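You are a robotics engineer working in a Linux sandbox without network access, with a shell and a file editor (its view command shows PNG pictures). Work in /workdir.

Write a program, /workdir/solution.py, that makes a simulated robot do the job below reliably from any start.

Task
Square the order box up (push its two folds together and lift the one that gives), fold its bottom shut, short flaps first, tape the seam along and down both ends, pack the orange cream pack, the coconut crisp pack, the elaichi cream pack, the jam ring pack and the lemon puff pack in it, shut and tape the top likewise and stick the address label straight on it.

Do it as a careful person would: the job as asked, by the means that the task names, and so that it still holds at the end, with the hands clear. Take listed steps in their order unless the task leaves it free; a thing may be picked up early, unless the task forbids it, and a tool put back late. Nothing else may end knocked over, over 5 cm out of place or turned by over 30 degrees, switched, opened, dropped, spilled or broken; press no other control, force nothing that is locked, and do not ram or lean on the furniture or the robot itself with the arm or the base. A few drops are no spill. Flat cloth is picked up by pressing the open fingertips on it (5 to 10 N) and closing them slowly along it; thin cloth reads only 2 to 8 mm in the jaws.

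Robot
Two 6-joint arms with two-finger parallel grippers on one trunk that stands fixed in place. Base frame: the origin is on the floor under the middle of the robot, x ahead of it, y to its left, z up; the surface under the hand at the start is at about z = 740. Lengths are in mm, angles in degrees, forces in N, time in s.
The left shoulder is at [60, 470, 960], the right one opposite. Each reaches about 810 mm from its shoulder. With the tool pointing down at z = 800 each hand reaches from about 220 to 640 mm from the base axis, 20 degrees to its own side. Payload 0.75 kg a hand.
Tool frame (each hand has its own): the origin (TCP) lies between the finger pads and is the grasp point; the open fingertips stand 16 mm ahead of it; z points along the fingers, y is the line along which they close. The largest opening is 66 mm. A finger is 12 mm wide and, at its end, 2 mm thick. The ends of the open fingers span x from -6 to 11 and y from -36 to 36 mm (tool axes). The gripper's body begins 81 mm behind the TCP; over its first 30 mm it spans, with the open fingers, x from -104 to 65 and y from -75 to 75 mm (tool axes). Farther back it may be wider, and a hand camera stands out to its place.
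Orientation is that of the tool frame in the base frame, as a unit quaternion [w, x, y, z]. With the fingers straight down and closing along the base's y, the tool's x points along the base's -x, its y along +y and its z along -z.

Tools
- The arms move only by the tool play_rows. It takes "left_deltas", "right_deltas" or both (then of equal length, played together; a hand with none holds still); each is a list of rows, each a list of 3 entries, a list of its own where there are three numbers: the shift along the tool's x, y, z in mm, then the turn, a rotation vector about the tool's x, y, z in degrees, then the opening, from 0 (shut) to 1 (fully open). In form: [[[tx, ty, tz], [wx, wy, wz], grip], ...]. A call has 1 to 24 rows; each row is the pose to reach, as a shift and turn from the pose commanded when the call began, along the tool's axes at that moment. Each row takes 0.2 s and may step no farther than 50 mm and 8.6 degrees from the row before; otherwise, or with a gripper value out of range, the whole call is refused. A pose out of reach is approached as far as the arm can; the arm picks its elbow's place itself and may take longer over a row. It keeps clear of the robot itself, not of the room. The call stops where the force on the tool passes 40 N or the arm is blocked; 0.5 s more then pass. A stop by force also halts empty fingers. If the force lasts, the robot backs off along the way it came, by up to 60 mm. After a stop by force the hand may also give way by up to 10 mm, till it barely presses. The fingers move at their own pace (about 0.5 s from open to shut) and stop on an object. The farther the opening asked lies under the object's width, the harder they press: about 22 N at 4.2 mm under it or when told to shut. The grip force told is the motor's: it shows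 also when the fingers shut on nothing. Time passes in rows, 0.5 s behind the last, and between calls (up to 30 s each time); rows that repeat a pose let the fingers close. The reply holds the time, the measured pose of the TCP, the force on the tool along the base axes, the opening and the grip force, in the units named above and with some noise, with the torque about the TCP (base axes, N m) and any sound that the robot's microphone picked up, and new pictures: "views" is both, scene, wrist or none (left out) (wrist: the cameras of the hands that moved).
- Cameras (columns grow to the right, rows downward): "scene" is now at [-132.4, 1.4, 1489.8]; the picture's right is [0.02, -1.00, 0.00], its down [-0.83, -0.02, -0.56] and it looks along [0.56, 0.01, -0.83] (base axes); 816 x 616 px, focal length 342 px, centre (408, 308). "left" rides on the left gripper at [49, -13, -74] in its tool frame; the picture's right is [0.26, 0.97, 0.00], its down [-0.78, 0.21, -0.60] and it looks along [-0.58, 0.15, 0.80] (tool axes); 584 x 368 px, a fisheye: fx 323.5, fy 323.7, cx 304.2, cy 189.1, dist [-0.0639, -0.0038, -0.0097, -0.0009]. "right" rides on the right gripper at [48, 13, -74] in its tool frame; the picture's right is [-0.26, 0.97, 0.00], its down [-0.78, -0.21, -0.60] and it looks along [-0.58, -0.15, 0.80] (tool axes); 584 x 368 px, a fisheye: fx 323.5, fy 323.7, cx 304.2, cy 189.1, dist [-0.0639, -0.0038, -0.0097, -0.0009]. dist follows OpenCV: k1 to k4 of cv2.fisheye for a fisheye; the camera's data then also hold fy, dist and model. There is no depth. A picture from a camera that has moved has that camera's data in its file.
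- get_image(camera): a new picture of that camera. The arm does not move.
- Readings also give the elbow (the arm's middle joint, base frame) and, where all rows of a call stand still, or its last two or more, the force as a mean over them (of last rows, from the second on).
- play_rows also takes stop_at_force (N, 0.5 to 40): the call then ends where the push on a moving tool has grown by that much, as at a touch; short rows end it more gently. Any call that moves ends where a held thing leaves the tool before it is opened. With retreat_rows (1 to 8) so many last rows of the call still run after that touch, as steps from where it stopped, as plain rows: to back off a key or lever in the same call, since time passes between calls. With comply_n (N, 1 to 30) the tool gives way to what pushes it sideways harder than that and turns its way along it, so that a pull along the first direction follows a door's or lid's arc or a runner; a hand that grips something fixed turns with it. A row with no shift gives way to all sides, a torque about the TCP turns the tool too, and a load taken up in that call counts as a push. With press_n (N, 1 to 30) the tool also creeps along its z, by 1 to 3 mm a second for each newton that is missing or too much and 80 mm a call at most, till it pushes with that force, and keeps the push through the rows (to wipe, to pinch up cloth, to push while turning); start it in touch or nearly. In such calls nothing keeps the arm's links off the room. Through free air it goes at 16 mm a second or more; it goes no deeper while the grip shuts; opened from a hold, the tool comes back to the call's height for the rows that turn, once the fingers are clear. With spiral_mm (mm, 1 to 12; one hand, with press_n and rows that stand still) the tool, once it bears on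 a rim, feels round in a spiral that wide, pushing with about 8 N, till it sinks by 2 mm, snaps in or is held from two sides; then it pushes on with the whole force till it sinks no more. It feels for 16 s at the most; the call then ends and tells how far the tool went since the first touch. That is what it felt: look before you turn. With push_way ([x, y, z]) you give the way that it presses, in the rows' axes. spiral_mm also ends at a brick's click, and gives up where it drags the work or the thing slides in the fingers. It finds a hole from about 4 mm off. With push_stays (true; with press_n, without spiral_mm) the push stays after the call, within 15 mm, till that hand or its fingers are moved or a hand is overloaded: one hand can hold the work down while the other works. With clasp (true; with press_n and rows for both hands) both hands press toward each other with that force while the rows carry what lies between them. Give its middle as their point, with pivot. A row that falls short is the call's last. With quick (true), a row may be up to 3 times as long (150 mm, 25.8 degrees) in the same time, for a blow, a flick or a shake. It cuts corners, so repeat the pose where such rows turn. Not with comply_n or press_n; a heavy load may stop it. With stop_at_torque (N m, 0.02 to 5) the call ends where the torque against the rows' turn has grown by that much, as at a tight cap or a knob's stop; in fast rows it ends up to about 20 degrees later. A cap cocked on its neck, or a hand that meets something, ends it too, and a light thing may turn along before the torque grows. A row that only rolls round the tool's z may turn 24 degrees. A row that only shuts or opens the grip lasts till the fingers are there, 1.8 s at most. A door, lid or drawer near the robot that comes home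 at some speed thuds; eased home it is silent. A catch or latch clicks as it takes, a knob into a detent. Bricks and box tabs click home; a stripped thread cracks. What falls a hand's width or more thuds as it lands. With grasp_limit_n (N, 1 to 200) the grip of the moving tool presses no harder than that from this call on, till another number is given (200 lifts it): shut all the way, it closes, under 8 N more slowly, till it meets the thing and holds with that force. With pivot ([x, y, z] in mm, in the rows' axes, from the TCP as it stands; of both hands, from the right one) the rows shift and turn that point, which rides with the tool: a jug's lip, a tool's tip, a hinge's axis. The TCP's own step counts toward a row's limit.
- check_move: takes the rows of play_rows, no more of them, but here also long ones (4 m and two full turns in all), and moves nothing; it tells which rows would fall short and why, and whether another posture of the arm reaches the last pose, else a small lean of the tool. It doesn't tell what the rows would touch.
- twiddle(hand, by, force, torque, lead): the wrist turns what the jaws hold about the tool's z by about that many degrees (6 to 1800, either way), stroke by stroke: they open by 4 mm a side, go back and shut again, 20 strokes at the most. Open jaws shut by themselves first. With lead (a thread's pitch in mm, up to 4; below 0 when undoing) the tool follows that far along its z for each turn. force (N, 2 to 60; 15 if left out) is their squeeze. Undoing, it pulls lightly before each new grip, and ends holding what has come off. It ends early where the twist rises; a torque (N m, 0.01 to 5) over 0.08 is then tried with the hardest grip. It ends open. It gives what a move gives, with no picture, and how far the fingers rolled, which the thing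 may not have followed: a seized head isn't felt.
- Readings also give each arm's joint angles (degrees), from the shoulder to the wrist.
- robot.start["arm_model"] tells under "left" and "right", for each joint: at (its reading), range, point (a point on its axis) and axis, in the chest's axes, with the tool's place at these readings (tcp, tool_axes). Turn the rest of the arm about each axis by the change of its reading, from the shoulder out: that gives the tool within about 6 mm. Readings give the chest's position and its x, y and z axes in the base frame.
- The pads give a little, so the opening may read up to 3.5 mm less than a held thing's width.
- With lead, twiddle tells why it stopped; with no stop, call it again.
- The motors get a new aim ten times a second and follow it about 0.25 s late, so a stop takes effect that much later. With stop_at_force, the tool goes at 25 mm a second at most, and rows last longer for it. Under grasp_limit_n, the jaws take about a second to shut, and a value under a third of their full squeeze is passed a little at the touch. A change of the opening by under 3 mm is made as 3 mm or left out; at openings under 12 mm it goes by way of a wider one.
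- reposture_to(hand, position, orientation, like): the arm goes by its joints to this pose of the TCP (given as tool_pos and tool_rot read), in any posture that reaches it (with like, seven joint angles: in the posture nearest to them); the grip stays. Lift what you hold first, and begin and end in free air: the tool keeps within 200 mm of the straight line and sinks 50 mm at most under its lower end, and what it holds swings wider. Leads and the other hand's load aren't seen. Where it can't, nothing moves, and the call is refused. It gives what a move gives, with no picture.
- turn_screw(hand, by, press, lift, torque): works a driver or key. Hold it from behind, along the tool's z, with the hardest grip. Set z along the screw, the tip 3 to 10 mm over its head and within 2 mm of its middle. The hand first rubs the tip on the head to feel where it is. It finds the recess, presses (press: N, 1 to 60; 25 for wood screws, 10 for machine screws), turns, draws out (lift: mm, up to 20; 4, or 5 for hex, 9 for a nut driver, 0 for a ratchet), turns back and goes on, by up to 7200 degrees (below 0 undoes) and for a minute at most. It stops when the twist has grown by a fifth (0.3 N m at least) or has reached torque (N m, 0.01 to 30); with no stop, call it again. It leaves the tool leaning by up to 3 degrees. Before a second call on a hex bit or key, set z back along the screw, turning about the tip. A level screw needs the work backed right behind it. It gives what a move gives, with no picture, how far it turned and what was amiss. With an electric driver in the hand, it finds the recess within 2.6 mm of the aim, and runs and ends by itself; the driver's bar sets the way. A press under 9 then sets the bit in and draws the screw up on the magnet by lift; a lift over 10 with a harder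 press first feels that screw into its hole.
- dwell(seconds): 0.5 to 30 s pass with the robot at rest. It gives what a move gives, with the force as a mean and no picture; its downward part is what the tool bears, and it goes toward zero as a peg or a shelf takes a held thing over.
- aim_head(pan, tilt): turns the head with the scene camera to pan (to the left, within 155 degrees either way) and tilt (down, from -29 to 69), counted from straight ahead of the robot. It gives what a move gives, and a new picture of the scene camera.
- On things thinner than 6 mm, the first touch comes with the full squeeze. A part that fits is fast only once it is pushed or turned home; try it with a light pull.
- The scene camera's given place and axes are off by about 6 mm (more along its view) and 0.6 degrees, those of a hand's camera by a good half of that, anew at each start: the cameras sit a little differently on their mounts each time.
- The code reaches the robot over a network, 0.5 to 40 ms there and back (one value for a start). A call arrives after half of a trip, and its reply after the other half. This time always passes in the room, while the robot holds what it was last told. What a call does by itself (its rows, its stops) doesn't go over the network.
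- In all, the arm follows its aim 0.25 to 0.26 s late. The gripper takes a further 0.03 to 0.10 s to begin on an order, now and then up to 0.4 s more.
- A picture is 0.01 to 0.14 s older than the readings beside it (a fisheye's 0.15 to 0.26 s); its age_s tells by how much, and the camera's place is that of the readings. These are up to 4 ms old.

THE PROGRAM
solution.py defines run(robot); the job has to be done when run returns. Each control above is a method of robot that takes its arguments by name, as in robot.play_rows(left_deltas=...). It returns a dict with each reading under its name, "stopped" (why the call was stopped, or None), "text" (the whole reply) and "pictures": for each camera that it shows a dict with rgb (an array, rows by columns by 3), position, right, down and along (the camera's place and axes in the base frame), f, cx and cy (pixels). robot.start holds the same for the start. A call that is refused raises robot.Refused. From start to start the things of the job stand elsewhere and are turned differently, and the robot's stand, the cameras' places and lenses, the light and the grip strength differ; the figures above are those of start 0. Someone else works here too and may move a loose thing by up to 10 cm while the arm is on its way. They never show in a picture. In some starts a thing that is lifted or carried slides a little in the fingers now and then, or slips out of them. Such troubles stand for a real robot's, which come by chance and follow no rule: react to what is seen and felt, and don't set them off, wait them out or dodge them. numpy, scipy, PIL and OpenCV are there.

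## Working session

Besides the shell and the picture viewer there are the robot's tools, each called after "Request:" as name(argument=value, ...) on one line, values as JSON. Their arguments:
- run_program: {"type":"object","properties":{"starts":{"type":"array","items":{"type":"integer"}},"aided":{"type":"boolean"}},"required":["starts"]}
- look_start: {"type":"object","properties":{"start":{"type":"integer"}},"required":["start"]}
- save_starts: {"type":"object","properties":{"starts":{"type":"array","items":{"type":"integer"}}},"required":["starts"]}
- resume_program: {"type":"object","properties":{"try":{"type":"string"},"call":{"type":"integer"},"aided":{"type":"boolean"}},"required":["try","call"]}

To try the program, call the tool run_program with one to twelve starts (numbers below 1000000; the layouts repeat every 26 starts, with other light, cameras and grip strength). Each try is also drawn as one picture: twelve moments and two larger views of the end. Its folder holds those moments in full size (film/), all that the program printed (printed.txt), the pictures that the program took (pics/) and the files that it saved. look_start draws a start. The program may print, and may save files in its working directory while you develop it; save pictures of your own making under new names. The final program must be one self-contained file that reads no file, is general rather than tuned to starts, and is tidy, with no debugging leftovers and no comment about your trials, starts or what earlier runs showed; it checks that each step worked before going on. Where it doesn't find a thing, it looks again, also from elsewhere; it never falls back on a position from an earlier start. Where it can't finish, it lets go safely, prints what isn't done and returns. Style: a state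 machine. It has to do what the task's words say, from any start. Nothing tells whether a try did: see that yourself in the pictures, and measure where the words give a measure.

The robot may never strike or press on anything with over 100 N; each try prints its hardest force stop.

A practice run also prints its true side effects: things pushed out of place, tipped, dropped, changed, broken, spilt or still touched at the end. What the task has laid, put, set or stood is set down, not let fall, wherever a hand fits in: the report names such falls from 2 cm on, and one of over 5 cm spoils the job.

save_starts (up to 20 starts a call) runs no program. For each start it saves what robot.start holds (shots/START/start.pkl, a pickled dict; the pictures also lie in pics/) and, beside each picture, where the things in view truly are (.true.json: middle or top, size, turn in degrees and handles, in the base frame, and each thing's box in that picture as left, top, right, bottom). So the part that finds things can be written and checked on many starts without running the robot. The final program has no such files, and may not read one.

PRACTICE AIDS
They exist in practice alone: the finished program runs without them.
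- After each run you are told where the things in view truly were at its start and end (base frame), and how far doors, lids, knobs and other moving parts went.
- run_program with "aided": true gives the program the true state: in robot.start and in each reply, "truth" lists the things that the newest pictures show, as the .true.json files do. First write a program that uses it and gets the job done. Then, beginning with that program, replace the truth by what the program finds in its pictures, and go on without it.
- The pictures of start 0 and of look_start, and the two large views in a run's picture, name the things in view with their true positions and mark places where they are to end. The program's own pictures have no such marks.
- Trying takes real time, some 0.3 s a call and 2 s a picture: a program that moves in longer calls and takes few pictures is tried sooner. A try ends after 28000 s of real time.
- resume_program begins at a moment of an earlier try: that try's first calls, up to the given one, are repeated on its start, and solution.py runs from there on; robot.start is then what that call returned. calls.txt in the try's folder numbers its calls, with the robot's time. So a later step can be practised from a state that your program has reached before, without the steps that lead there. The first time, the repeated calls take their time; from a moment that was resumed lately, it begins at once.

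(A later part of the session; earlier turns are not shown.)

```bash
cd /workdir && cat src/b_arms.py src/d_paths.py
```

```text
# -------------------------------------------------------------------- arms

TIP = 16.0                                              # fingertips ahead of the TCP
SAG = vec(0, 0.15, -0.10, 0, 0, 0)                      # motors rest this far off their aim ...
SAG_PER_NM = vec(0, 0.145, 0.155, 0.45, 0.30, 0.5)      # ... and this much more under load
GIVE_PER_NM = vec(0.8, 0.21, 0.25, 0.9, 0.45, 4.5)       # what they give to a push on the tool
DRAG = vec(0.08, 0.20, 0.14, 0.17, 0.25, 0.30)          # friction makes them trail by this ...
DRAG_PER_NM = vec(0, 0.085, 0.105, 0.40, 0.05, 0.3)     # ... and by this much more under load
MOST_TORQUE = 10.0                                      # the shoulder cannot bear much more (N m)


class Arm:
    """One arm. Poses are true ones: joint offsets, sag and friction are allowed for here."""

    def __init__(self, name, reading):
        self.name = name
        self.side = 1 if name == 'left' else -1
        self.signs = vec(-1, 1, 1, -1, 1, -1) if name == 'left' else np.ones(6)
        self.shoulder = np.array(reading['chest position']) + reading['arm_model'][name]['point'][1]
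        self.offset = np.zeros(6)
        self.mount = (np.zeros(3), np.eye(3))
        self.way = np.zeros(6)
        self.push = np.zeros(3)
        self.hold(None)
        self.read(reading)
        self.grip = min(1.0, self.opening / 66)
        self.aim = (self.read_p, self.read_R)
        self.goal_q = self.q

    def hold(self, thing, weight=0.0, middle=TIP * Z, contact=TIP * Z, corners=(), underside=Z):
        """Notes what the hand holds, with its points and the side that is to stay down, in tool axes."""
        self.holds, self.load, self.contact, self.underside = thing, (weight, middle), contact, underside
        self.carried = np.reshape(corners, (-1, 3))

    def read(self, reading):
        self.motors = np.array(reading[self.name + '_joint angles'])[[0, 1, 3, 4, 5, 6]] * self.signs
        self.read_p = np.array(reading[self.name + '_tool_pos'])
        self.read_R = from_quat(reading[self.name + '_tool_rot'])
        self.force = np.array(reading[self.name + '_wrist_force'])
        self.opening = reading[self.name + '_opening']

    @property
    def q(self):
        return self.motors + self.offset

    @property
    def pose(self):
        """Where the tool is."""
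        p, R = chain(self.shoulder, self.q)[:2]
        p0, R0 = chain(self.shoulder, self.motors)[:2]
        return self.read_p + p - p0, R @ R0.T @ self.read_R

    @property
    def goal(self):
        """Where the tool was last sent."""
        return chain(self.shoulder, self.goal_q)[:2]

    @property
    def lag(self):
        """How far the point of contact is held off its goal."""
        (p, R), (goal_p, goal_R) = self.pose, self.goal
        return p - goal_p + (R - goal_R) @ self.contact

    def solve(self, p, R, near=None):
        """The joint angles for a pose that lie nearest to the given ones."""
        near = self.goal_q if near is None else near
        found = postures(self.shoulder, p, R)
        if not found:
            raise Trouble(f'the {self.name} arm cannot reach {np.round(p)}')
        return min(found, key=lambda q: np.abs(q - near).sum())

    def torque(self, q):
        """What the weight of the arm and its load puts on each joint (N m)."""
        p, R, points, axes = chain(self.shoulder, q)
        shoulder, elbow, wrist = points[1:4]
        weights = [((shoulder + elbow) / 2, 7.8, 2), (elbow + 0.35 * (wrist - elbow), 3.1, 3),
                   (elbow + 0.8 * (wrist - elbow), 3.9, 4), (wrist + 40 * R[:, 2], 1.2, 5),
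                   (wrist + 100 * R[:, 2] - 10 * R[:, 0], 6.4, 6), (p + R @ self.load[1], self.load[0], 6)]
        torque = np.zeros(6)
        for at, newtons, joints in weights:
            torque[:joints] += newtons / 1000 * (np.cross(at - points, -Z) * axes).sum(1)[:joints]
        return torque

    def give(self, q):
        """How the joints yield (degrees) to a newton along each axis at the point of contact."""
        p, R, points, axes = chain(self.shoulder, q)
        return GIVE_PER_NM[:, None] * np.cross(axes, p + R @ self.contact - points) / 1000

    @property
    def felt(self):
        """The force with which the tool pushes, from how far the joints are held off their aim."""
        give, off = self.give(self.q), self.q - self.goal_q
        trust = 1 / vec(0.1, 0.2, 0.2, 0.3, 0.25, 0.5)
        return self.push - np.linalg.lstsq(give * trust[:, None], off * trust, rcond=None)[0]

    def command(self, q, way, push):
        """The pose to command so that the joints, moving this way, rest at q and push with this force."""
        torque = self.torque(q)
        lead = (DRAG + DRAG_PER_NM * np.abs(torque)) * way - SAG - SAG_PER_NM * torque + self.give(q) @ push
        return chain(self.shoulder, q - self.offset + lead)[:2]

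    def line_to(self, q, legs):
        """Joint angles on the way to these that keep the point of contact on a straight line."""
        ends = [p + R @ self.contact for p, R, *_ in (chain(self.shoulder, self.goal_q), chain(self.shoulder, q))]
        stops = np.linspace(self.goal_q, q, legs + 1)[1:]
        for stop, spot in zip(stops, np.linspace(*ends, legs + 1)[1:]):
            for _ in range(10):
                p, R = chain(self.shoulder, stop)[:2]
                at = p + R @ self.contact
                stop[:3] += np.linalg.solve(jacobian(self.shoulder, stop, at)[:3, :3], spot - at)
        return stops

    def plan(self, path):
        """Rows (joints, way, commanded pose, grip, push) along a path of (position, axes, grip, push)."""
        q, way, rows = self.goal_q, self.way, []
        for p, R, grip, push in path:
            new = self.solve(p, R, q)
            if joint_room(new - self.offset) < min(1, joint_room(q - self.offset) - 0.1) or np.abs(new - q).max() > 22:
                raise Trouble(f'the {self.name} arm has no posture for {np.round(p)}')
            q, way = new, np.clip(way + (new - q) / 0.15, -1, 1)
            rows.append((q, way, self.command(q, way, push), grip, push))
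        return rows


class Body:
    """The robot: both arms and the cameras."""

    def __init__(self, robot):
        self.robot = robot
        self.left, self.right = self.arms = Arm('left', robot.start), Arm('right', robot.start)
        self.head_shift, self.head_turn = np.zeros(3), np.eye(3)
        self.gains = {}
        self.blocks = {}
        self.heard = ''

    def call(self, name, **arguments):
        try:
            reply = getattr(self.robot, name)(**arguments)
        except self.robot.Refused as refusal:
            raise Trouble(f'{name} was refused: {refusal}') from None
        if 'left_tool_pos' in reply:
            for arm in self.arms:
                arm.read(reply)
        self.heard += str(reply.get('heard', ''))
        return reply

    def look(self, arm=None):
        """A picture from an arm's camera or, with none, from the head's."""
        name = arm.name if arm else 'scene'
        self.call('dwell', seconds=0.5)
        view = View(self.call('get_image', camera=name)['pictures'][name])
        view.arm, view.gains = arm, self.gains.get(name)
        if arm is None:
            view.p, view.R = view.p + self.head_shift, self.head_turn @ view.R
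        else:
            p, view.tool = arm.pose
            to_true = view.tool @ arm.read_R.T
            view.p = p + to_true @ (view.p - arm.read_p) + view.tool @ arm.mount[0]
            view.R = view.tool @ arm.mount[1] @ arm.read_R.T @ view.R
            view.q = arm.q
        return view

    def _send(self, arm, q, aim):
        like = np.insert((q - arm.offset) * arm.signs, 2, 0.0)
        return self.call('reposture_to', hand=arm.name, position=aim[0].tolist(), orientation=to_quat(aim[1]), like=like.tolist())

    def _after_stop(self, moved):
        """A stop cancels the aims of both arms. Those that moved stay where they are; one that held still pushes again."""
        for arm in self.arms:
            if arm in moved:
                arm.goal_q, arm.push = arm.q, np.zeros(3)
                arm.aim = arm.command(arm.q, arm.way, arm.push)
            try:
                self._send(arm, arm.goal_q, arm.aim)
            except Trouble:
                arm.aim = (arm.read_p, arm.read_R)

    def swing(self, arm, q, splits=3):
        """Takes an arm through free air to these joint angles, in halves if the whole way is refused."""
        way = np.clip(arm.way + (q - arm.q) / 0.15, -1, 1)
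        aim = arm.command(q, way, np.zeros(3))
        try:
            reply = self._send(arm, q, aim)
        except Trouble:
            if not splits:
                raise
            self.swing(arm, (arm.goal_q + q) / 2, splits - 1)
            return self.swing(arm, q, splits - 1)
        arm.goal_q, arm.way, arm.aim, arm.push = q, way, aim, np.zeros(3)
        if reply['stopped']:
            self._after_stop([arm])
            raise Trouble(reply['stopped'].split(';')[0])

    def glide(self, arm, q, legs):
        """Takes the point of contact along a straight line by the joints, which also gets past a straight wrist."""
        for stop in arm.line_to(q, legs):
            self.swing(arm, stop)

    def move(self, routes, step=24.0, spin=6.0, wait=0):
        """Moves arms in step along their lists of (position, axes, grip, push); None keeps a value."""
        paths = {arm: [(*arm.goal, arm.grip, arm.push)] for arm in routes}
        for i in range(max(map(len, routes.values()))):
            legs, count = {}, 1
            for arm, route in routes.items():
                old = paths[arm][-1]
                new = tuple(route[min(i, len(route) - 1)]) + (None,) * 3
                p, R, grip, push = (was if now is None else now for was, now in zip(old, new))
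                shift, twist, more = p - old[0], turn_of(old[1].T @ R), push - old[3]
                legs[arm] = (old, shift, twist, grip, more)
                count = max(count, np.linalg.norm(shift) / step + np.linalg.norm(more) / 3,
                            np.linalg.norm(twist) / spin + np.linalg.norm(more) / 10)
            count = int(np.ceil(count - 1e-6))
            for arm, (old, shift, twist, grip, more) in legs.items():
                paths[arm] += [(old[0] + shift * k / count, old[1] @ turn(twist * k / count), grip,
                                old[3] + more * k / count) for k in range(1, count + 1)]
        plans = {arm: arm.plan(path[1:] + path[-1:] * wait) for arm, path in paths.items()}
        for first in range(0, len(next(iter(plans.values()))), 24):
            self._play({arm: rows[first:first + 24] for arm, rows in plans.items()})

    def _play(self, plans):
        deltas = {arm.name + '_deltas': [[(arm.aim[1].T @ (p - arm.aim[0])).tolist(),
                                          turn_of(arm.aim[1].T @ R).tolist(), float(grip)]
                                         for _, _, (p, R), grip, _ in rows] for arm, rows in plans.items()}
        reply = self.call('play_rows', **deltas)
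        if reply['stopped'] or any('out of reach' in key for key in reply):
            reached = min(np.abs([row[0] for row in rows] - arm.q).sum(1).argmin() for arm, rows in plans.items())
            for arm, rows in plans.items():
                _, arm.way, _, arm.grip, _ = rows[reached]
            self._after_stop(plans)
            if 'left the tool' in str(reply['stopped']) and all(arm.holds is None and arm.grip > 0.5 for arm in plans):
                return self._play({arm: rows[reached:] for arm, rows in plans.items()})
            raise Trouble((reply['stopped'] or 'a hand fell short of its path').split(';')[0])
        for arm, rows in plans.items():
            arm.goal_q, arm.way, arm.aim, arm.grip, arm.push = rows[-1]

    def go(self, arm, *route, **options):
        self.move({arm: route}, **options)

    def both(self, *pairs, **options):
        self.move(dict(zip(self.arms, zip(*pairs))), **options)

    def grip(self, arm, grip, wait=3):
        self.go(arm, (None, None, grip), wait=wait)

    def lift_off(self, arm, *shifts):
        """Ends a push and takes the hand through these shifts from where it is."""
        p, R = arm.goal
        self.go(arm, (p, R, None, np.zeros(3)), *[(p + shift, R) for shift in shifts], step=15)


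# ------------------------------------------------------- ways through free air

class Block:
    """A box-shaped piece of the room that the arms keep out of."""

    def __init__(self, centre, size, axes=np.eye(3)):
        self.centre, self.half, self.axes = np.asarray(centre, float), np.asarray(size, float) / 2, axes

    @property
    def corners(self):
        return self.centre + (lattice(*[(-1, 1)] * 3) * self.half) @ self.axes.T

    def distance(self, points):
        over = np.abs((points - self.centre) @ self.axes) - self.half
        return np.linalg.norm(np.maximum(over, 0), axis=-1) + np.minimum(over.max(-1), 0)


FURNITURE = [Block((600, 0, TABLE - 200), (2000, 2000, 400)), Block((-330, 0, 433), (1000, 1400, 800)),
             Block((-170, 0, 1200), (200, 200, 800))]


def lattice(xs, ys, zs):
    return np.stack(np.meshgrid(xs, ys, zs), -1).reshape(-1, 3).astype(float)


PALM = np.vstack([lattice((-22, 22), np.linspace(-76, 76, 7), (-97, -71)), lattice((40, 62), (-24, 24), (-90, -70)),
                  lattice((-42, 20), (-35, 0, 35), (-120, -150, -175, -200)),
                  *(lattice([x], (-23, 23), [z]) for x, z in ((-100, -92), (-117, -117), (-80, -135), (-70, -100)))])
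FINGER = vec((-4, 1, 17), (8, 1, 17), (-11, 10, 0), (11, 10, 0), (-19, 20, -25), (16, 20, -25), (-27, 25, -48),
             (27, 25, -48), (-19, 5, -25), (16, 5, -25))


def outline(arm, q):
    """Balls (centres and radii) that cover an arm and what it carries."""
    p, R, joints, _ = chain(arm.shoulder, q)
    finger = FINGER + Y * arm.grip * 33
    hand = p + np.vstack([PALM, finger, finger * (1, -1, 1), arm.carried]) @ R.T
    links = np.vstack([np.linspace(joints[1], joints[2], 7), np.linspace(joints[2], joints[3], 9)])
    return np.vstack([hand, links]), np.repeat((0.0, 40.0), (len(hand), len(links)))


def clearance(body, arm, q):
    """How far an arm at these joint angles stays from the room and from the other arm."""
    points, radii = outline(arm, q)
    other = body.left if arm is body.right else body.right
    others, other_radii = outline(other, other.goal_q)
    room = min((block.distance(points) - radii).min() for block in FURNITURE + list(body.blocks.values()))
    return min(room, (cdist(points, others) - radii[:, None] - other_radii).min() - 10)


def joint_gap(one, other):
    return np.abs((other - one) * (3, 3, 2, 1, 1, 0.6)).sum(-1)


def leg_is_free(body, arm, one, other):
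    """Whether the straight way between two nodes (joint angles, margin) keeps its distance and spares what is carried."""
    count = int(joint_gap(one[0], other[0]) / 7) + 2
    strain = max(MOST_TORQUE, *(arm.torque(q)[1] + 0.1 for q, _ in (one, other)))
    for i in sorted(range(count), key=lambda i: -(i & -i)):
        q = one[0] + (other[0] - one[0]) * i / count
        margin = min(30, one[1] + 3 * i, other[1] + 3 * (count - i))
        if (clearance(body, arm, q) < margin or (chain(arm.shoulder, q)[1] @ arm.underside)[2] > 0.55
                or arm.torque(q)[1] > strain):
            return False
    return True


def find_way(body, arm, goal):
    """Joint angles to pass through on a free way to the goal: two trees of ways grow towards each other."""
    def node(q):
        return q, min(30, clearance(body, arm, q) - 3)

    def nearest(tree, q):
        return min(tree, key=lambda way: joint_gap(way[-1][0], q))

    def shortened(way):
        last = next(i for i in range(len(way) - 1, 0, -1) if i == 1 or leg_is_free(body, arm, way[0], way[i]))
        return [way[last][0]] + (shortened(way[last:]) if last < len(way) - 1 else [])

    random, ends = np.random.default_rng(0), [node(arm.goal_q), node(goal)]
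    if leg_is_free(body, arm, *ends):
        return [goal]
    trees = [[[end]] for end in ends]
    for attempt in range(3000):
        own, other = trees[attempt % 2], trees[1 - attempt % 2]
        q = goal + (arm.goal_q - goal) * random.uniform(0, 1, 2).repeat(3)
        q[:3] += (REST[arm.name][:3] - q[:3]) * random.uniform(0, 1)
        q = q + random.normal(0, 1, 6) * (15, 12, 12, 25, 25, 25) * min(2, attempt / 30)
        way = nearest(own, q)
        new = node(way[-1][0] + (q - way[-1][0]) * min(1, random.uniform(30, 200) / joint_gap(way[-1][0], q)))
        if joint_room(new[0]) < 8 or abs(new[0][4]) < 10 or new[1] < min(30, way[-1][1] + 5) or arm.torque(new[0])[1] > MOST_TORQUE:
            continue
        if leg_is_free(body, arm, way[-1], new):
            own.append(way + [new])
            rest = nearest(other, new[0])
            if leg_is_free(body, arm, new, rest[-1]):
                way = own[-1] + rest[::-1]
                return shortened(way[::-1] if attempt % 2 else way)
    raise Trouble(f'the {arm.name} arm finds no free way')


def travel(body, arm, goal):
    """Takes an arm to these joint angles without touching anything."""
    for end in find_way(body, arm, goal):
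        start = arm.goal_q
        count = int(np.abs((end - start) / (40, 30, 30, 50, 40, 70)).max()) + 1
        for q in np.linspace(start, end, count + 1)[1:]:
            body.swing(arm, q)


def carry(body, arm, goal):
    """The same along a straight line where there is room for that, which keeps a load low and over the table."""
    if all(clearance(body, arm, q) > 8 and joint_room(q) > 3 for q in arm.line_to(goal, 12)):
        body.glide(arm, goal, int(joint_gap(arm.goal_q, goal) / 60) + 1)
    else:
        travel(body, arm, goal)


def posture_for(arm, route, margin=4):
    """Joint angles for the first pose of a route from which the arm can follow all of it with most room."""
    rated = []
    for first in postures(arm.shoulder, *route[0][:2]):
        q, room = first, joint_room(first)
        for (p0, R0, *_), (p1, R1, *_) in zip(route, route[1:]):
            twist = turn_of(R0.T @ R1)
            count = int(max(np.linalg.norm(p1 - p0) / 30, np.linalg.norm(twist) / 6)) + 1
            for k in np.linspace(0, 1, count + 1)[1:]:
                found = postures(arm.shoulder, p0 + (p1 - p0) * k, R0 @ turn(twist * k))
                new = min(found, key=lambda near: np.abs(near - q).sum(), default=q + 90)
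                room = min(room, joint_room(new), abs(new[4]) - 4, 2 * (22 - np.abs(new - q).max()))
                q = new
        if room > margin:
            rated.append((min(room, 20) - np.abs(first - arm.goal_q).sum() / 100, first))
    if not rated:
        raise Trouble(f'the {arm.name} arm has no posture for {np.round(route[0][0])}')
    return max(rated, key=lambda item: item[0])[1]


def reach(body, arm, route):
    """Takes an arm to the first pose of a route, in a posture that can follow the rest of it."""
    travel(body, arm, posture_for(arm, route))


def peek(body, arm, target, way, distance):
    """A picture of a place from this distance with a hand's camera, looking this way or, if that is too far, more outwards."""
    along, down = unit(vec(-0.58, 0.15 * arm.side, 0.8)), unit(vec(-0.78, 0.21 * arm.side, -0.6))
    outwards = unit((target - arm.shoulder) * (1, 1, 0))
    if arm.grip < 0.7:
        body.grip(arm, 0.9, wait=1)
    for sight in (unit(unit(way) + outwards * more) for more in (0, 0.3, 0.6, 1)):
        options = []
        for up in (Z, -Z, X, -X, Y, -Y):
            if abs(up @ sight) < 0.9:
                R = frame(sight, up) @ frame(along, down).T
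                p = target - sight * distance - R @ vec(48.5, -13 * arm.side, -74)
                options += [q for q in postures(arm.shoulder, p, R) if joint_room(q) > 6 and clearance(body, arm, q) > 25]
        if options:
            travel(body, arm, min(options, key=lambda q: np.abs(q - arm.q).sum()))
            return body.look(arm)
    raise Trouble(f'the {arm.name} arm cannot look at {np.round(target)}')
```

```bash
cd /workdir && cat src/f_things.py; cat mk.sh o.sh c.sh build.sh
```

```text
# --------------------------------------------------- seeing the other things

WOOD = vec(150, 119, 85)
# Hue from and to, saturation from and to, and brightness from and to, once the wood looks like WOOD.
COLOURS = {'red': (-20, 9, 0.5, 1, 35, 999), 'tape': (18, 40, 0.58, 1, 45, 999), 'orange': (4, 34, 0.68, 1, 70, 999),
           'yellow': (43, 85, 0.5, 1, 45, 999), 'green': (95, 140, 0.35, 1, 60, 999), 'tray': (140, 175, 0.3, 1, 25, 130),
           'white': (-180, 180, 0, 0.22, 135, 999), 'steel': (-180, 180, 0, 0.25, 0, 999), 'robot': (-180, 180, 0, 0.35, 0, 85)}
PACKS = {'orange cream pack': 'orange', 'coconut crisp pack': 'white', 'elaichi cream pack': 'green',
         'jam ring pack': 'red', 'lemon puff pack': 'yellow'}


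def circle(radius, count=16):
    angles = np.arange(count) * 360 / count
    return radius * np.column_stack([cosd(angles), sind(angles), 0 * angles])


def cylinder(centre, radius, low, high):
    return np.vstack([circle(radius) + (*centre, z) for z in (low, high)])


# Shapes are lists of a colour and the corners of a convex part. The gun's x runs from its handle to its roll.
PACK_SHAPE = np.vstack([cylinder((0, 0), 23, -52, 52)[:, ::-1], lattice((-67, 67), (-23, 23), [0])])
LABEL_SHAPE = [('white', lattice((-57, 57), (-38, 38), [0]))]
HANDLE, ROLL, ROLLER = vec(-93, -17.5, 2), vec(34, 7.5, 0), vec(141.5, -50.5, 0)
GUN_SHAPE = [('tape', cylinder(ROLL[:2], 55, -22, 26)), ('red', cylinder(ROLL[:2], 37, 26, 27)),
             ('red', lattice((-153, -33), (-28, -7), (-16, 20)))]
HELD_GUN_SHAPE = [('tape', np.vstack([cylinder(ROLLER[:2], 12, -22, 26), cylinder((27, -46), 1, -22, 26)])),
                  GUN_SHAPE[0], GUN_SHAPE[2]]
PLATE = vec((-40, -34, -28), (-40, 22, -28), (66, 23, -28), (144, -48, -28), (136, -57, -28))
WHOLE_GUN_SHAPE = [*GUN_SHAPE, HELD_GUN_SHAPE[0], ('red', cylinder(ROLL[:2], 37, -23, -22)),
                   ('steel', np.vstack([PLATE, cylinder(ROLL[:2], 10, -29, -28)]))]
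GUN_POINTS = np.vstack([points for _, points in WHOLE_GUN_SHAPE])
GUN_RESTS = ((0, 0), (7, 90), (-3, 180), (-21, 270), (49, 270))  # the pitches and rolls at which it comes to rest
GUN_SIZE = vec(310, 125, 60)
GUN_LEVEL, PACK_LEVEL = TABLE + 28, TABLE + 24


@dataclass(frozen=True)
class Place:
    p: np.ndarray
    yaw: float

    @property
    def axes(self):
        return turn(Z * self.yaw)


def white_balance(views):
    """The gains that give the table's wood its usual colour in one camera's pictures."""
    spots, logs = lattice(range(280, 900, 8), range(-550, 600, 8), [TABLE]), []
    for view in views:
        pixels = np.rint(view.pixel(spots)).astype(int)
        ahead = (spots - view.p) @ view.R[:, 2] > 0.6 * np.linalg.norm(spots - view.p, axis=1)
        columns, rows = pixels[ahead & (pixels >= 0).all(1) & (pixels < view.rgb.shape[1::-1]).all(1)].T
        logs.append(np.log(view.rgb[rows, columns] + 1.0))
    red, green, blue = np.vstack(logs).T
    wood = (red - blue > 0.25) & (np.abs(red - green - 0.27) < 0.23) & (np.abs(red - 4.65) < 0.85)
    if wood.sum() < 200:
        raise Trouble('a camera does not show the table')
    return WOOD / np.exp(np.median(red[wood]) - vec(0, np.median((red - green)[wood]), np.median((red - blue)[wood])))


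def coloured(view, colour):
    """1 where a picture has this colour and 0 elsewhere."""
    hsv = cv2.cvtColor(cv2.GaussianBlur((view.rgb * view.gains).astype(np.float32), (0, 0), 0.6), cv2.COLOR_RGB2HSV)
    hsv[..., 0] = wrap(hsv[..., 0])
    limits = np.reshape(COLOURS[colour], (3, 2))
    return ((hsv >= limits[:, 0]) & (hsv <= limits[:, 1])).all(2).astype(np.float32)


def without(view, *solids):
    """A picture with convex solids, given by their corners, blacked out."""
    view = copy(view)
    view.rgb = view.rgb.copy()
    for corners in solids:
        cv2.fillConvexPoly(view.rgb, cv2.convexHull(np.rint(view.pixel(corners.reshape(-1, 3))).astype(np.int32)), (0, 0, 0))
    return view


def sample(view, image, points):
    """A picture's values at a grid of points of the room."""
    pixels = view.pixel(points).astype(np.float32)
    return cv2.remap(image, pixels[..., 0], pixels[..., 1], cv2.INTER_LINEAR)


def level_grid(low, high, z, pitch):
    xs, ys = np.meshgrid(np.arange(low[0], high[0], pitch), np.arange(low[1], high[1], pitch), indexing='ij')
    return np.dstack([xs, ys, np.full(xs.shape, float(z))])


def best_bar(grid, mask, length, width, yaws=range(0, 180, 6)):
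    """Where on a level grid a bar of this size holds most of a mask, with little of it round about."""
    pitch = grid[1, 0, 0] - grid[0, 0, 0]
    offsets = level_grid(*np.outer((-1, 1), (1, 1)) * (pitch * (int(length * 0.75 / pitch) + 5)) + [[0], [1]], 0, pitch)
    found = []
    for yaw in yaws:
        over = (np.abs(offsets @ turn(Z * yaw))[..., :2] - (length / 2, width / 2)).max(2)
        inside, ring = over < 0, (over > 3) & (over < 18)
        response = cv2.filter2D(mask, -1, inside / inside.sum() - ring / ring.sum(), borderType=cv2.BORDER_CONSTANT)
        found.append((response.max(), yaw, response.argmax()))
    share, yaw, index = max(found)
    return Place(grid.reshape(-1, 3)[index], yaw), share


class Silhouette:
    """Rates how well a coloured shape covers its colours in a picture; the robot may hide parts of it."""

    def __init__(self, view, shape, p, R, miss=1.0, margin=45):
        self.view, self.shape = view, shape
        pixels = view.pixel(p + np.vstack([points for _, points in shape]) @ R.T)
        size = np.linalg.norm(p - view.p) / view.focal[0]
        self.corner, self.zoom = pixels.min(0) - margin / size, size * np.sqrt(65 / margin)
        self.size = np.clip((np.ptp(pixels, axis=0) + 2 * margin / size) * self.zoom, 8, 600).astype(int)
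        self.crop = np.column_stack([np.eye(2), -self.corner]) * self.zoom
        seen = 1 - coloured(view, 'robot')
        gains = [(coloured(view, colour) * (1 + miss) - miss) * seen for colour, _ in shape]
        self.gains = [cv2.warpAffine(gain, self.crop, self.size.tolist()) for gain in gains]

    def cover(self, p, R):
        """The summed agreement and the area of the shape at this pose."""
        parts = np.zeros(self.size[::-1], np.uint8)
        placed = [p + points @ R.T for _, points in self.shape]
        for i in np.argsort([-np.linalg.norm(points.mean(0) - self.view.p) for points in placed]).tolist():
            pixels = (self.view.pixel(placed[i]) - self.corner) * self.zoom
            cv2.fillConvexPoly(parts, cv2.convexHull(np.rint(pixels * 16).astype(np.int32)), i + 1, cv2.LINE_8, 4)
        return sum(gain[parts == i + 1].sum() for i, gain in enumerate(self.gains)), max(1, np.count_nonzero(parts))

    def fit(self, pose, steps, *others):
        """The parameters of pose() that fit this and other pictures best, sought from zero on, and the share that agrees."""
        def cover(values):
            return np.sum([each.cover(*pose(values)) for each in (self, *others)], axis=0)

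        best, scale = np.zeros(len(steps)), 1.0
        score, area = cover(best)
        moves = np.array([move for move in np.ndindex((3,) * len(steps)) if 0 < np.count_nonzero(np.subtract(move, 1)) < 3])
        for _ in range(60):
            tries = best + (moves - 1) * steps * scale
            covers = np.array([cover(values) for values in tries])
            pick = covers[:, 0].argmax()
            if covers[pick, 0] > score:
                best, (score, area) = tries[pick], covers[pick]
            elif scale < 0.1:
                break
            else:
                scale /= 2
        return best, score / area


def fit_place(view, shape, place, miss=1.0):
    """Refines where a level thing lies; also gives the share of it that has the right colours."""
    found, share = Silhouette(view, shape, place.p, place.axes, miss).fit(
        lambda v: (place.p + place.axes @ (v[0], v[1], 0), turn(Z * (place.yaw + v[2]))), vec(6, 6, 4))
    return Place(place.p + place.axes @ (found[0], found[1], 0), place.yaw + found[2]), share


def find_label(view, low=(520, -330), high=(850, 0), level=LABEL_LEVEL, yaw=0):
    """The label lying level, on its feeder unless told otherwise, or None."""
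    grid = level_grid(low, high, level, 2.0)
    place, share = best_bar(grid, sample(view, coloured(view, 'white'), grid), 114, 76, yaw + np.arange(-45, 45, 5))
    return fit_place(view, LABEL_SHAPE, place, 0.3)[0] if share > 0.4 else None


def find_gun(view, low=(200, -720), high=(900, 300)):
    """The tape gun lying on the table with its roll up, or None."""
    grid = level_grid(low, high, GUN_LEVEL + 26, 3.0)
    radius = np.linalg.norm(level_grid((-57, -57), (58, 58), 0, 3.0), axis=2)
    core, rim = (cv2.filter2D(sample(view, coloured(view, colour), grid), -1, spot / spot.sum())
                 for colour, spot in (('red', radius < 35), ('tape', np.abs(radius - 47) < 8)))
    if (core * rim).max() < 0.15:
        return None
    roll, red = grid.reshape(-1, 3)[(core * rim).argmax()] - Z * 26, coloured(view, 'red')
    handles = [roll + (lattice(range(-150, -35, 5), (-24, -17, -10), [0]) - ROLL) @ turn(Z * yaw).T
               for yaw in range(-180, 180, 3)]
    yaw = 3 * cv2.blur(sample(view, red, np.array(handles)).mean(1), (1, 5)).argmax() - 180
    place, share = fit_place(view, GUN_SHAPE, Place(roll - turn(Z * yaw) @ ROLL, yaw))
    return place if share > 0.3 else None


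def fallen_gun(x, y, yaw, pitch, roll):
    """The position and axes of a gun that touches the table with its lowest point and has its roll over x, y."""
    R = turn(Z * yaw) @ turn(Y * pitch) @ turn(X * roll)
    return np.append((x, y) - (R @ ROLL)[:2], TABLE - (GUN_POINTS @ R[2]).min()), R


def find_roll(view, others):
    """Roughly where the roll of a fallen gun is, by its tape with the red handle near it, and the picture; or None."""
    view, grid = without(view, *others), level_grid((200, -700), (900, 200), GUN_LEVEL + 15, 6.0)
    tape, red = (cv2.blur(sample(view, coloured(view, colour), grid), (size, size)) for colour, size in (('tape', 13), ('red', 55)))
    rating = tape * np.minimum(red / 0.005, 1)
    return (grid.reshape(-1, 3)[rating.argmax()], view) if rating.max() > 0.2 else None


def fit_fallen_gun(views, spot):
    """The position and axes of a gun that lies on a face or an edge, or leans on something, with its tape at a spot."""
    def seed(anchor, *angles):
        p, R = fallen_gun(0, 0, *angles)
        anchor = p + R @ anchor
        return vec(*(views[0].on_level(views[0].pixel(spot), anchor[2]) - anchor)[:2], *angles)

    def agreement(values):
        return sum(each.cover(*fallen_gun(*values))[0] for each in (first, *others))

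    def fit(pitch, roll, leaning):
        seeds = (seed(anchor, yaw, pitch, roll) for yaw in range(0, 360, 12) for anchor in (ROLL, (ROLL + ROLLER) / 2))
        values, steps = max(seeds, key=agreement), vec(8, 8, 8, 8 * leaning, 12 * leaning)
        values = values + first.fit(lambda change: fallen_gun(*(values + change)), steps, *others)[0]
        return agreement(values) * (0.88 if leaning else 1) * (np.linalg.norm(values[:2] - spot[:2]) < 100), values

    first, *others = (Silhouette(view, WHOLE_GUN_SHAPE, spot, np.eye(3), 0.3, 150) for view in views)
    fits = [fit(*angles, False) for angles in GUN_RESTS] + [fit(35, roll, True) for roll in range(0, 360, 90)]
    return fallen_gun(*max(fits, key=lambda found: found[0])[1])


def find_roller(view, pose):
    """The slant and the sideways shift with which pose() puts the roller's black end face on a dark spot; else zeros."""
    face = ROLLER + 27 * Z + np.vstack([circle(3, 8), circle(8, 8)])
    tries = lattice(np.arange(-9, 9.1, 0.4), range(-36, 37, 3), [0])[:, :2]
    poses, red = [pose(*values) for values in tries], np.log(view.rgb[..., 0].astype(np.float32) + 8)
    inner, middle, outer = (sample(view, red, np.array([p + (face + Z * side) @ R.T for p, R in poses])).mean(1)
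                            for side in (-8, 0, 8))
    contrast = np.minimum(inner, outer) - middle - ((tries / (30, 100)) ** 2).sum(1)
    return tries[contrast.argmax()] * (contrast.max() > 0.2)


def find_pack(view, name, low, high, level=PACK_LEVEL, keep_off=()):
    """A pack lying on this level outside the given blocks, or None."""
    grid = level_grid(low, high, level, 3.0)
    mask = sample(view, coloured(view, PACKS[name]), grid)
    for block in keep_off:
        mask[block.distance(grid) < 20] = 0
    place, share = best_bar(grid, mask, 135, 52)
    return fit_place(view, [(PACKS[name], PACK_SHAPE)], place, 0.1)[0] if share > 0.2 else None


def taped(view, spots, across):
    """For each spot of a seam, whether there is tape on both its sides; hidden spots count as taped."""
    bright, warm, _ = chroma(view)
    grid = spots[:, None] + np.outer((-48, -42, 42, 48, -9, -6, 6, 9), across)
    bright, warm, hidden = (sample(view, image, grid) for image in (bright, warm, coloured(view, 'robot')))
    card = hidden[:, :4] < 0.1
    if not card.any():
        return np.ones(len(spots), bool)
    tape = (warm - np.median(warm[:, :4][card]) > 0.2) | (bright - np.median(bright[:, :4][card]) > 0.3)
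    return (tape | (cv2.dilate(hidden, np.ones((3, 3))) > 0.1))[:, 4:].reshape(-1, 2, 2).any(2).all(1)
#!/bin/bash
# mk.sh "args of dev()" -> writes the dev solution.py
./build.sh; printf 'import sys; sys.path.insert(0,"/workdir")\nfrom tap import *\n%b\ndef run(robot): dev(robot,%s)\n' "$2" "$1" > /workdir/solution.py
#!/bin/bash
# o.sh [run]: the dev log of a run
D=/workdir/runs/$1; [ -d "$D/" -a -n "$1" ] || D=$(ls -d /workdir/runs/$1* | tail -1); ln -sfn $D /workdir/last; echo $D; cut -c1-${W:-200} $D/out.txt | sed -E 's/ b\(0 0 0 0\)//g; s/ t\(0 0 0 0\)//g; s/ b\(90 90 90 90\)/ B/g; s/ t\(90 90 90 90\)/ T/g; s/ lag\([^)]*\)//g; s/ F\([^)]*\)//g' | tail -${N:-70}
#!/bin/bash
# c.sh from to: the call log of the last run
awk -v a=$1 -v b=$2 '$1>=a && $1<=b' /workdir/last/calls.log | grep -v "${X:- swing }" | sed -E 's/ b\(0 0 0 0\)//g; s/ t\(0 0 0 0\)//g; s/ b\(90 90 90 90\)/ B/g; s/ t\(90 90 90 90\)/ T/g; s/ F\([^)]*\)//g; s/^([0-9]+) [^ ]*\/([a-z_]+:[0-9]+) /\1 \2 /' | cut -c1-${W:-230}
#!/bin/bash
cat /workdir/src/[a-z]_*.py > /workdir/lib.py
```

```bash
cd /workdir && W=170 N=400 ./o.sh 097_start2 | awk '/shut_flaps/{c++} c>=2' | grep -v "find_gun\|fit " | grep -v "roll_tape (\(-50\|124\|126\|166\|148\|180\|-60\|-116\|-55\|172\)" | head -100
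```

```text
== 786 shut_flaps try0 t=1193 real=1496 [383.7 38.0 yaw91.2 r0 s92 B t(0 0 0 1)]
    788 see_box [380.0 41.9 yaw90.6 r0 s90 B] c0.17 T[383.7 38.0 yaw91.2 r0 s92 B t(0 0 0 1)]
    806 see_box [374.6 -115.7 yaw140.7 r0 s90 B] c0.12 T[382.3 -118.1 yaw141.2 r0 s92 B t(0 -1 0 1)]
    833 start_long_flap [374.6 -115.7 yaw140.7 r0 s90 B t(0 88 0 90)] T[381.2 -118.7 yaw141.0 r0 s92 B t(34 88 0 95)]
    843 start_long_flap [361.8 -130.2 yaw147.4 r0 s90 B t(52 88 0 88)] T[368.1 -132.8 yaw148.7 r0 s92 B t(33 89 50 88)]
    851 see_box [358.5 -123.9 yaw151.3 r0 s90 B T] c0.16 T[366.1 -127.1 yaw151.7 r0 s92 B T]
== 851 tape_seam try0 t=1322 real=1633 [366.1 -127.1 yaw151.7 r0 s92 B T]
    853 see_box [358.5 -123.9 yaw151.3 r0 s90 B T] c0.16 T[366.1 -127.1 yaw151.7 r0 s92 B T]
    859 see_box [358.5 -125.3 yaw151.5 r0 s90 B t(50 88 50 88)] c0.19 T[366.4 -126.9 yaw151.7 r0 s92 B t(50 88 54 88)]
== 859 shut_flaps try1 t=1340 real=1677 [366.4 -126.9 yaw151.7 r0 s92 B t(50 88 54 88)]
    861 see_box [358.5 -125.3 yaw151.5 r0 s90 B t(50 88 50 88)] c0.19 T[366.4 -126.9 yaw151.7 r0 s92 B t(50 88 54 88)]
    875 see_box [367.2 -111.2 yaw142.9 r0 s90 B t(50 88 50 88)] c0.19 T[374.9 -113.2 yaw143.3 r0 s92 B t(53 89 53 89)]
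    895 see_box [367.4 -111.2 yaw142.4 r0 s90 B T] c0.18 T[375.0 -113.2 yaw143.4 r0 s92 B T]
== 895 tape_seam try1 t=1415 real=1768 [375.0 -113.2 yaw143.4 r0 s92 B T]
    897 see_box [366.4 -110.8 yaw142.6 r0 s90 B T] c0.18 T[375.0 -113.3 yaw143.4 r0 s92 B T]
    915 see_box [366.4 -110.8 yaw142.7 r0 s90 B T] c0.18 T[374.9 -113.3 yaw143.4 r0 s92 B T]
    915 gun_sag 1 T(34 7 2 4)tw-1
    925 roll_tape (-172 34 -15) True rips 2 SNAP R(574 -257 1063) push(0 -1 1) o22 TR(-159 -3 31) box(375 -113 143)
    927 see_gun_in_hand seat[33.5  1.   0.  -4.8] T(34 2 -1 -3)tw-1 (-170 -6 31) TR(-158 -2 31) box(375 -113 143)
    935 roll_tape (-152 34 -10) True rips 2  R(544 -241 1070) push(1 1 1) o22 TR(-159 -4 22) box(375 -113 143)
    938 see_roller seat[33.7  1.   0.  -4.8] T(38 6 0 -2)tw5 (-115 2 31) TR(-122 -5 20) box(375 -113 143)
    948 roll_tape (-49 36 -10) True rips 4 SNAP R(463 -178 1076) push(1 1 -1) o22 TR(-22 9 41) box(375 -113 143)
    960 see_roller seat[31.9  1.   0.  -4.8] T(34 6 0 -1)tw-6 (-52 9 31) TR(-26 10 23) box(375 -113 143)
== 993 check_tape try0 t=1558 real=1870 [374.9 -113.0 yaw143.4 r0 s92 B T]
    1025 see_box [367.7 -110.8 yaw143.2 r0 s90 B T] c0.19 T
  !! 1034 Tape is missing: up first end, down last end
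== 1034 tape_seam try2 t=1607 real=1907 
    1036 see_box [367.5 -110.8 yaw143.2 r0 s90 B T] c0.19 T
    1061 see_box [367.0 -110.8 yaw143.2 r0 s90 B T] c0.17 T[375.0 -113.0 yaw143.4 r0 s92 B T]
    1061 gun_sag 9 T(34 8 2 3)tw-0
    1071 roll_tape (-172 34 -15) True rips 1 SNAPSNAP R(576 -254 1063) push(-1 -1 2) o22 TR(-159 -4 31) box(375 -113 143)
    1073 see_gun_in_hand seat[34.   2.   0.  -3.5] T(35 3 -1 -3)tw-0 (-170 -6 30) TR(-159 -4 30) box(375 -113 143)
    1081 roll_tape (-152 34 -10) True rips 1  R(546 -239 1070) push(1 1 1) o22 TR(-161 -7 21) box(375 -113 143)
    1084 see_roller seat[35.   2.   0.  -3.5] T(39 7 0 -2)tw5 (-117 1 30) TR(-124 -7 20) box(375 -113 143)
    1093 see_roller seat[35.6  2.   0.  -3.5] T(38 8 0 -1)tw4 (-53 -1 31) TR(-62 -4 29) box(375 -113 143)
== 1114 check_tape try1 t=1724 real=1991 [374.9 -112.5 yaw143.6 r0 s92 B t(90 90 89 90)]
    1146 see_box [366.5 -110.3 yaw142.6 r0 s90 B T] c0.19 T
  !! 1155 Tape is missing: up first end
== 1155 tape_seam try3 t=1773 real=2022 
    1157 see_box [367.8 -110.3 yaw143.3 r0 s90 B T] c0.19 T
    1182 see_box [367.8 -110.8 yaw143.3 r0 s90 B T] c0.16 T[374.9 -112.5 yaw143.6 r0 s92 B t(90 90 89 90)]
    1182 gun_sag 4 T(35 6 1 2)tw-1
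    1192 roll_tape (-172 34 -15) True rips 3 SNAP R(577 -254 1062) push(-1 -1 2) o22 TR(-161 -10 32) box(375 -113 144)
    1194 see_gun_in_hand seat[35.   0.   0.  -5.5] T(36 1 -1 -4)tw-0 (-170 -12 31) TR(-162 -9 31) box(375 -113 144)
    1202 roll_tape (-152 34 -10) True rips 1  R(544 -239 1066) push(2 2 1) o22 TR(-158 -7 20) box(375 -112 143)
    1205 see_roller seat[36.8  0.   0.  -5.5] T(40 6 -1 -3)tw5 (-117 -2 31) TR(-124 -6 20) box(375 -112 144)
    1214 see_roller seat[37.   0.   0.  -5.5] T(39 7 -1 -2)tw4 (-52 1 30) TR(-60 1 27) box(375 -112 144)
== 1227 check_tape try2 t=1875 real=2095 [374.6 -112.3 yaw143.5 r0 s92 B t(90 90 88 90)]
    1258 see_box [367.8 -110.5 yaw143.2 r0 s90 B T] c0.19 T
  !! 1267 Tape is missing: up first end
== 1267 tape_seam try4 t=1923 real=2122 
    1269 see_box [367.5 -110.0 yaw143.2 r0 s90 B T] c0.18 T
    1294 see_box [366.9 -109.8 yaw142.8 r0 s90 B T] c0.16 T[374.5 -112.4 yaw143.6 r0 s92 B t(90 90 88 90)]
    1294 gun_sag 2 T(34 6 1 4)tw-1
    1304 roll_tape (-172 34 -15) True rips 1 SNAP R(575 -255 1063) push(-1 -1 2) o22 TR(-159 -2 34) box(374 -112 144)
    1306 see_gun_in_hand seat[34.2  0.   0.  -2.4] T(34 0 -1 -3)tw-1 (-170 -6 33) TR(-159 -2 34) box(374 -112 144)
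    1314 roll_tape (-152 34 -10) True rips 1  R(545 -238 1068) push(2 2 0) o22 TR(-160 -3 22) box(374 -112 144)
    1317 see_roller seat[34.1  0.   0.  -2.4] T(38 6 0 -1)tw5 (-115 6 31) TR(-124 -4 20) box(374 -112 144)
    1326 see_roller seat[34.7  0.   0.  -2.4] T(38 6 1 -1)tw5 (-51 0 31) TR(-62 -6 30) box(374 -112 144)
== 1339 check_tape try3 t=2024 real=2198 [374.5 -112.1 yaw143.6 r0 s92 B t(90 90 88 90)]
    1371 see_box [367.8 -109.7 yaw143.3 r0 s90 B T] c0.19 T
  !! 1380 Tape is missing: up first end
== 1380 tape_seam try5 t=2073 real=2229 
    1382 see_box [368.0 -109.9 yaw143.3 r0 s90 B T] c0.19 T
    1407 see_box [367.3 -109.4 yaw143.1 r0 s90 B T] c0.17 T[374.5 -112.1 yaw143.6 r0 s92 B t(90 90 87 90)]
    1407 gun_sag 2 T(34 7 1 4)tw-1
  !! at tape_seam:2104/turn_gun:1823/carry:667/glide:362/swing:357
  !! 1418 tape_seam: stopped (right hand): the held thing left the tool
== 1418 tape_seam try6 t=2116 real=2263 [374.5 -112.1 yaw143.6 r0 s92 B t(90 90 87 90)]
    1422 see_box [367.5 -109.4 yaw143.0 r0 s90 B T] c0.17 T[374.5 -112.1 yaw143.6 r0 s92 B t(90 90 87 90)]
    1431 fallen gun (639 -378 768) h (727 -412 761) yaw170 tilt177 T(646 -377 767) h(735 -410 761) yaw160 tilt176
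    pinch ('(-65 -18 2)', np.float64(-1.0), np.float64(-24.0), np.float64(0.0), '(8 58 55 -10 45 24)')
    1463 fallen gun (434 -455 768) h (527 -440 761) yaw-161 tilt177 T(441 -454 767) h(535 -437 761) yaw-170 tilt176
    pinch ('(-125 -18 2)', np.float64(-1.0), np.float64(0.0), np.float64(0.0), '(5 44 80 0 56 -15)')
    1515 see_box [368.0 -109.0 yaw143.3 r0 s90 B T] c0.18 T[374.5 -112.1 yaw143.6 r0 s92 B t(90 90 86 90)]
    1515 gun_sag 7 T(34 5 2 2)tw-1
    1530 roll_tape (-172 34 -15) True rips 1 SNAP R(577 -253 1062) push(-1 -1 1) o22 TR(-160 -8 34) box(375 -112 144)
    1532 see_gun_in_hand seat[33.5  0.   0.  -4.1] T(35 -1 -1 -3)tw-0 (-170 -6 32) TR(-161 -6 33) box(375 -112 144)
    1540 roll_tape (-152 34 -10) True rips 3  R(546 -237 1068) push(1 1 1) o22 TR(-160 -7 22) box(375 -112 144)
    1543 see_roller seat[33.7  0.   0.  -4.1] T(38 5 0 -2)tw5 (-115 2 31) TR(-123 -7 21) box(375 -112 144)
    1552 see_roller seat[34.7  0.   0.  -4.1] T(38 6 0 -1)tw4 (-52 -2 31) TR(-62 -6 29) box(375 -112 144)
== 1565 check_tape try4 t=2306 real=2410 [374.5 -112.1 yaw143.6 r0 s92 B t(90 90 86 90)]
    1597 see_box [368.2 -109.3 yaw143.3 r0 s90 B T] c0.20 T
== 1606 take_label try0 t=2353 real=2435 
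    1608 see_box [368.2 -109.3 yaw143.3 r0 s90 B T] c0.20 T
    1622 see_box [397.2 70.3 yaw92.3 r0 s90 B T] c0.12 T[400.2 67.7 yaw93.9 r0 s92 B t(90 90 86 90)]
    1628 find_label (692 -188 815) -0.2 T(700 -188 815) yaw-91.0 tilt0
    1640 find_label None T(623 -189 952) yaw-90.0 tilt36
== 1640 lay_label try0 t=2406 real=2465 [400.2 67.7 yaw93.9 r0 s92 B t(90 90 86 90)]
    1642 see_box [398.6 71.4 yaw93.9 r0 s90 B T] c0.14 T[400.2 67.7 yaw93.9 r0 s92 B t(90 90 86 90)]
== 1658 rub_label try0 t=2437 real=2488 [404.9 36.3 yaw90.6 r0 s92 B t(90 90 86 90)]
    1666 see_box [402.1 39.8 yaw90.0 r0 s90 B T] c0.14 T
    1666 find_label (450 47 850) 91.0 T(454 48 851) yaw1.0 tilt0
== 1681 return_gun try0 t=2483 real=2517 
    1721 see_gun (452 -332 768) -2.8 T(456 -336 769) yaw-3.0 tilt0
  !! 1721 The box is packed, taped and labelled.
END 1721 t=2521 real=2533
```

```bash
cd /workdir && W=170 ./c.sh 924 937; echo; W=170 ./c.sh 1071 1082; echo;  W=170 ./c.sh 1530 1541; echo; ./o.sh 097_start33 | grep -n "roll_tape (-172\|roll_tape (-152" ; ./o.sh 097_start7 >/dev/null; N=400 ./o.sh 097_start7| grep  "roll_tape (-172\|roll_tape (-152"
```

```text
925 roll_tape:1844 R(574 -257 1063) lag(-2 1 -3) push(0 -1 1) o22   TR(-159 -3 31) box(375 -113 143)
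927 see_gun_in_hand:1781 look scene
928 roll_tape:1844 R(570 -260 1059) lag(-4 -1 -4) push(1 0 2) o22   TR(-159 7 28) box(375 -113 143)
929 roll_tape:1844 R(571 -261 997) lag(-2 0 -3) push(0 0 1) o22   TR(-161 4 -34) box(375 -113 143)
930 roll_tape:1844 R(548 -245 997) lag(-4 3 -2) push(-3 0 2) o22  {'heard': 'rip'} TR(-142 5 -40) box(375 -113 143)
931 roll_tape:1844 R(525 -228 997) lag(-12 11 0) push(-6 2 2) o25  {'heard': 'rip'} TR(-143 5 -50) box(375 -113 143)
932 roll_tape:1844 R(524 -225 1017) lag(-12 11 0) push(-5 2 2) o25   TR(-143 4 -31) box(375 -113 143)
933 roll_tape:1844 R(525 -225 1041) lag(-12 11 0) push(-4 2 2) o25   TR(-143 4 -6) box(375 -113 143)
934 roll_tape:1844 R(557 -250 1042) lag(0 -2 -1) push(1 1 -1) o22   TR(-161 -5 -1) box(375 -113 143)
935 roll_tape:1844 R(544 -241 1070) lag(-2 -3 -3) push(1 1 1) o22   TR(-159 -4 22) box(375 -113 143)
936 roll_tape:1844 R(514 -218 1068) lag(-2 -2 -5) push(1 1 2) o22   TR(-122 -5 20) box(375 -113 143)

1071 roll_tape:1844 R(576 -254 1063) lag(-2 0 -3) push(-1 -1 2) o22   TR(-159 -4 31) box(375 -113 143)
1073 see_gun_in_hand:1781 look scene
1074 roll_tape:1844 R(574 -259 1057) lag(-4 -3 -7) push(1 1 2) o22   TR(-160 6 26) box(375 -113 143)
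1075 roll_tape:1844 R(574 -259 998) lag(-2 0 -2) push(0 0 1) o22   TR(-160 3 -32) box(375 -113 143)
1076 roll_tape:1844 R(551 -243 998) lag(-5 3 -2) push(-2 2 0) o22   TR(-143 3 -39) box(375 -113 143)
1077 roll_tape:1844 R(527 -225 998) lag(-13 12 0) push(-5 3 1) o25  {'heard': 'rip'} TR(-142 3 -50) box(375 -113 143)
1078 roll_tape:1844 R(527 -222 1017) lag(-13 11 -1) push(-4 2 2) o25   TR(-144 5 -31) box(375 -113 143)
1079 roll_tape:1844 R(527 -223 1041) lag(-13 11 0) push(-4 3 2) o25   TR(-144 4 -7) box(375 -113 143)
1080 roll_tape:1844 R(559 -247 1043) lag(-1 -1 -1) push(1 1 0) o22   TR(-159 -9 -1) box(375 -113 143)
1081 roll_tape:1844 R(546 -239 1070) lag(-1 -3 -4) push(1 1 1) o22   TR(-161 -7 21) box(375 -113 143)
1082 roll_tape:1844 R(517 -217 1069) lag(-2 -4 -6) push(0 1 2) o22   TR(-124 -7 20) box(375 -113 143)

1530 roll_tape:1844 R(577 -253 1062) lag(-2 1 -3) push(-1 -1 1) o22   TR(-160 -8 34) box(375 -112 144)
1532 see_gun_in_hand:1781 look scene
1533 roll_tape:1844 R(575 -257 1057) lag(-3 -1 -5) push(0 0 1) o22   TR(-160 0 28) box(375 -112 144)
1534 roll_tape:1844 R(575 -257 996) lag(-2 -1 -3) push(0 0 1) o22   TR(-162 -1 -34) box(375 -112 144)
1535 roll_tape:1844 R(551 -241 996) lag(-4 2 -2) push(-2 1 1) o22   TR(-143 1 -38) box(375 -112 144)
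1536 roll_tape:1844 R(528 -225 996) lag(-12 10 0) push(-4 4 0) o25  {'heard': 'rip'} TR(-144 3 -49) box(375 -112 144)
1537 roll_tape:1844 R(527 -222 1016) lag(-13 10 0) push(-5 2 2) o25  {'heard': 'rip'} TR(-142 2 -30) box(375 -112 144)
1538 roll_tape:1844 R(528 -221 1039) lag(-12 10 0) push(-4 3 2) o25  {'heard': 'rip'} TR(-144 1 -6) box(375 -112 144)
1539 roll_tape:1844 R(560 -245 1041) lag(-1 -2 -1) push(1 1 0) o22   TR(-161 -5 -1) box(375 -112 144)
1540 roll_tape:1844 R(546 -237 1068) lag(-2 -3 -4) push(1 1 1) o22   TR(-160 -7 22) box(375 -112 144)
1541 roll_tape:1844 R(516 -215 1068) lag(-3 -2 -5) push(1 1 2) o22   TR(-123 -7 21) box(375 -112 144)

38:    783 roll_tape (-172 34 -15) True rips 2 SNAP R(577 -259 1063) push(-1 0 1) o22 TR(-166 -5 30) box(371 -112 143)
40:    793 roll_tape (-152 34 -10) True rips 3  R(547 -242 1070) push(1 1 0) o22 TR(-164 -12 21) box(371 -112 143)
    298 roll_tape (-172 34 -15) True rips 0  R(599 -248 1152) push(0 0 1) o22 TR(-166 -9 32) box(388 -107 144)
    308 roll_tape (-152 34 -10) True rips 3  R(570 -231 1160) push(0 0 0) o22 TR(-165 -11 26) box(387 -109 144)
    747 roll_tape (-172 34 -15) True rips 4 SNAP R(577 -262 1064) push(-1 0 1) o22 TR(-164 -3 32) box(373 -111 143)
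    757 roll_tape (-152 34 -10) True rips 4  R(549 -245 1071) push(0 0 0) o22 TR(-165 -8 23) box(373 -111 143)
```

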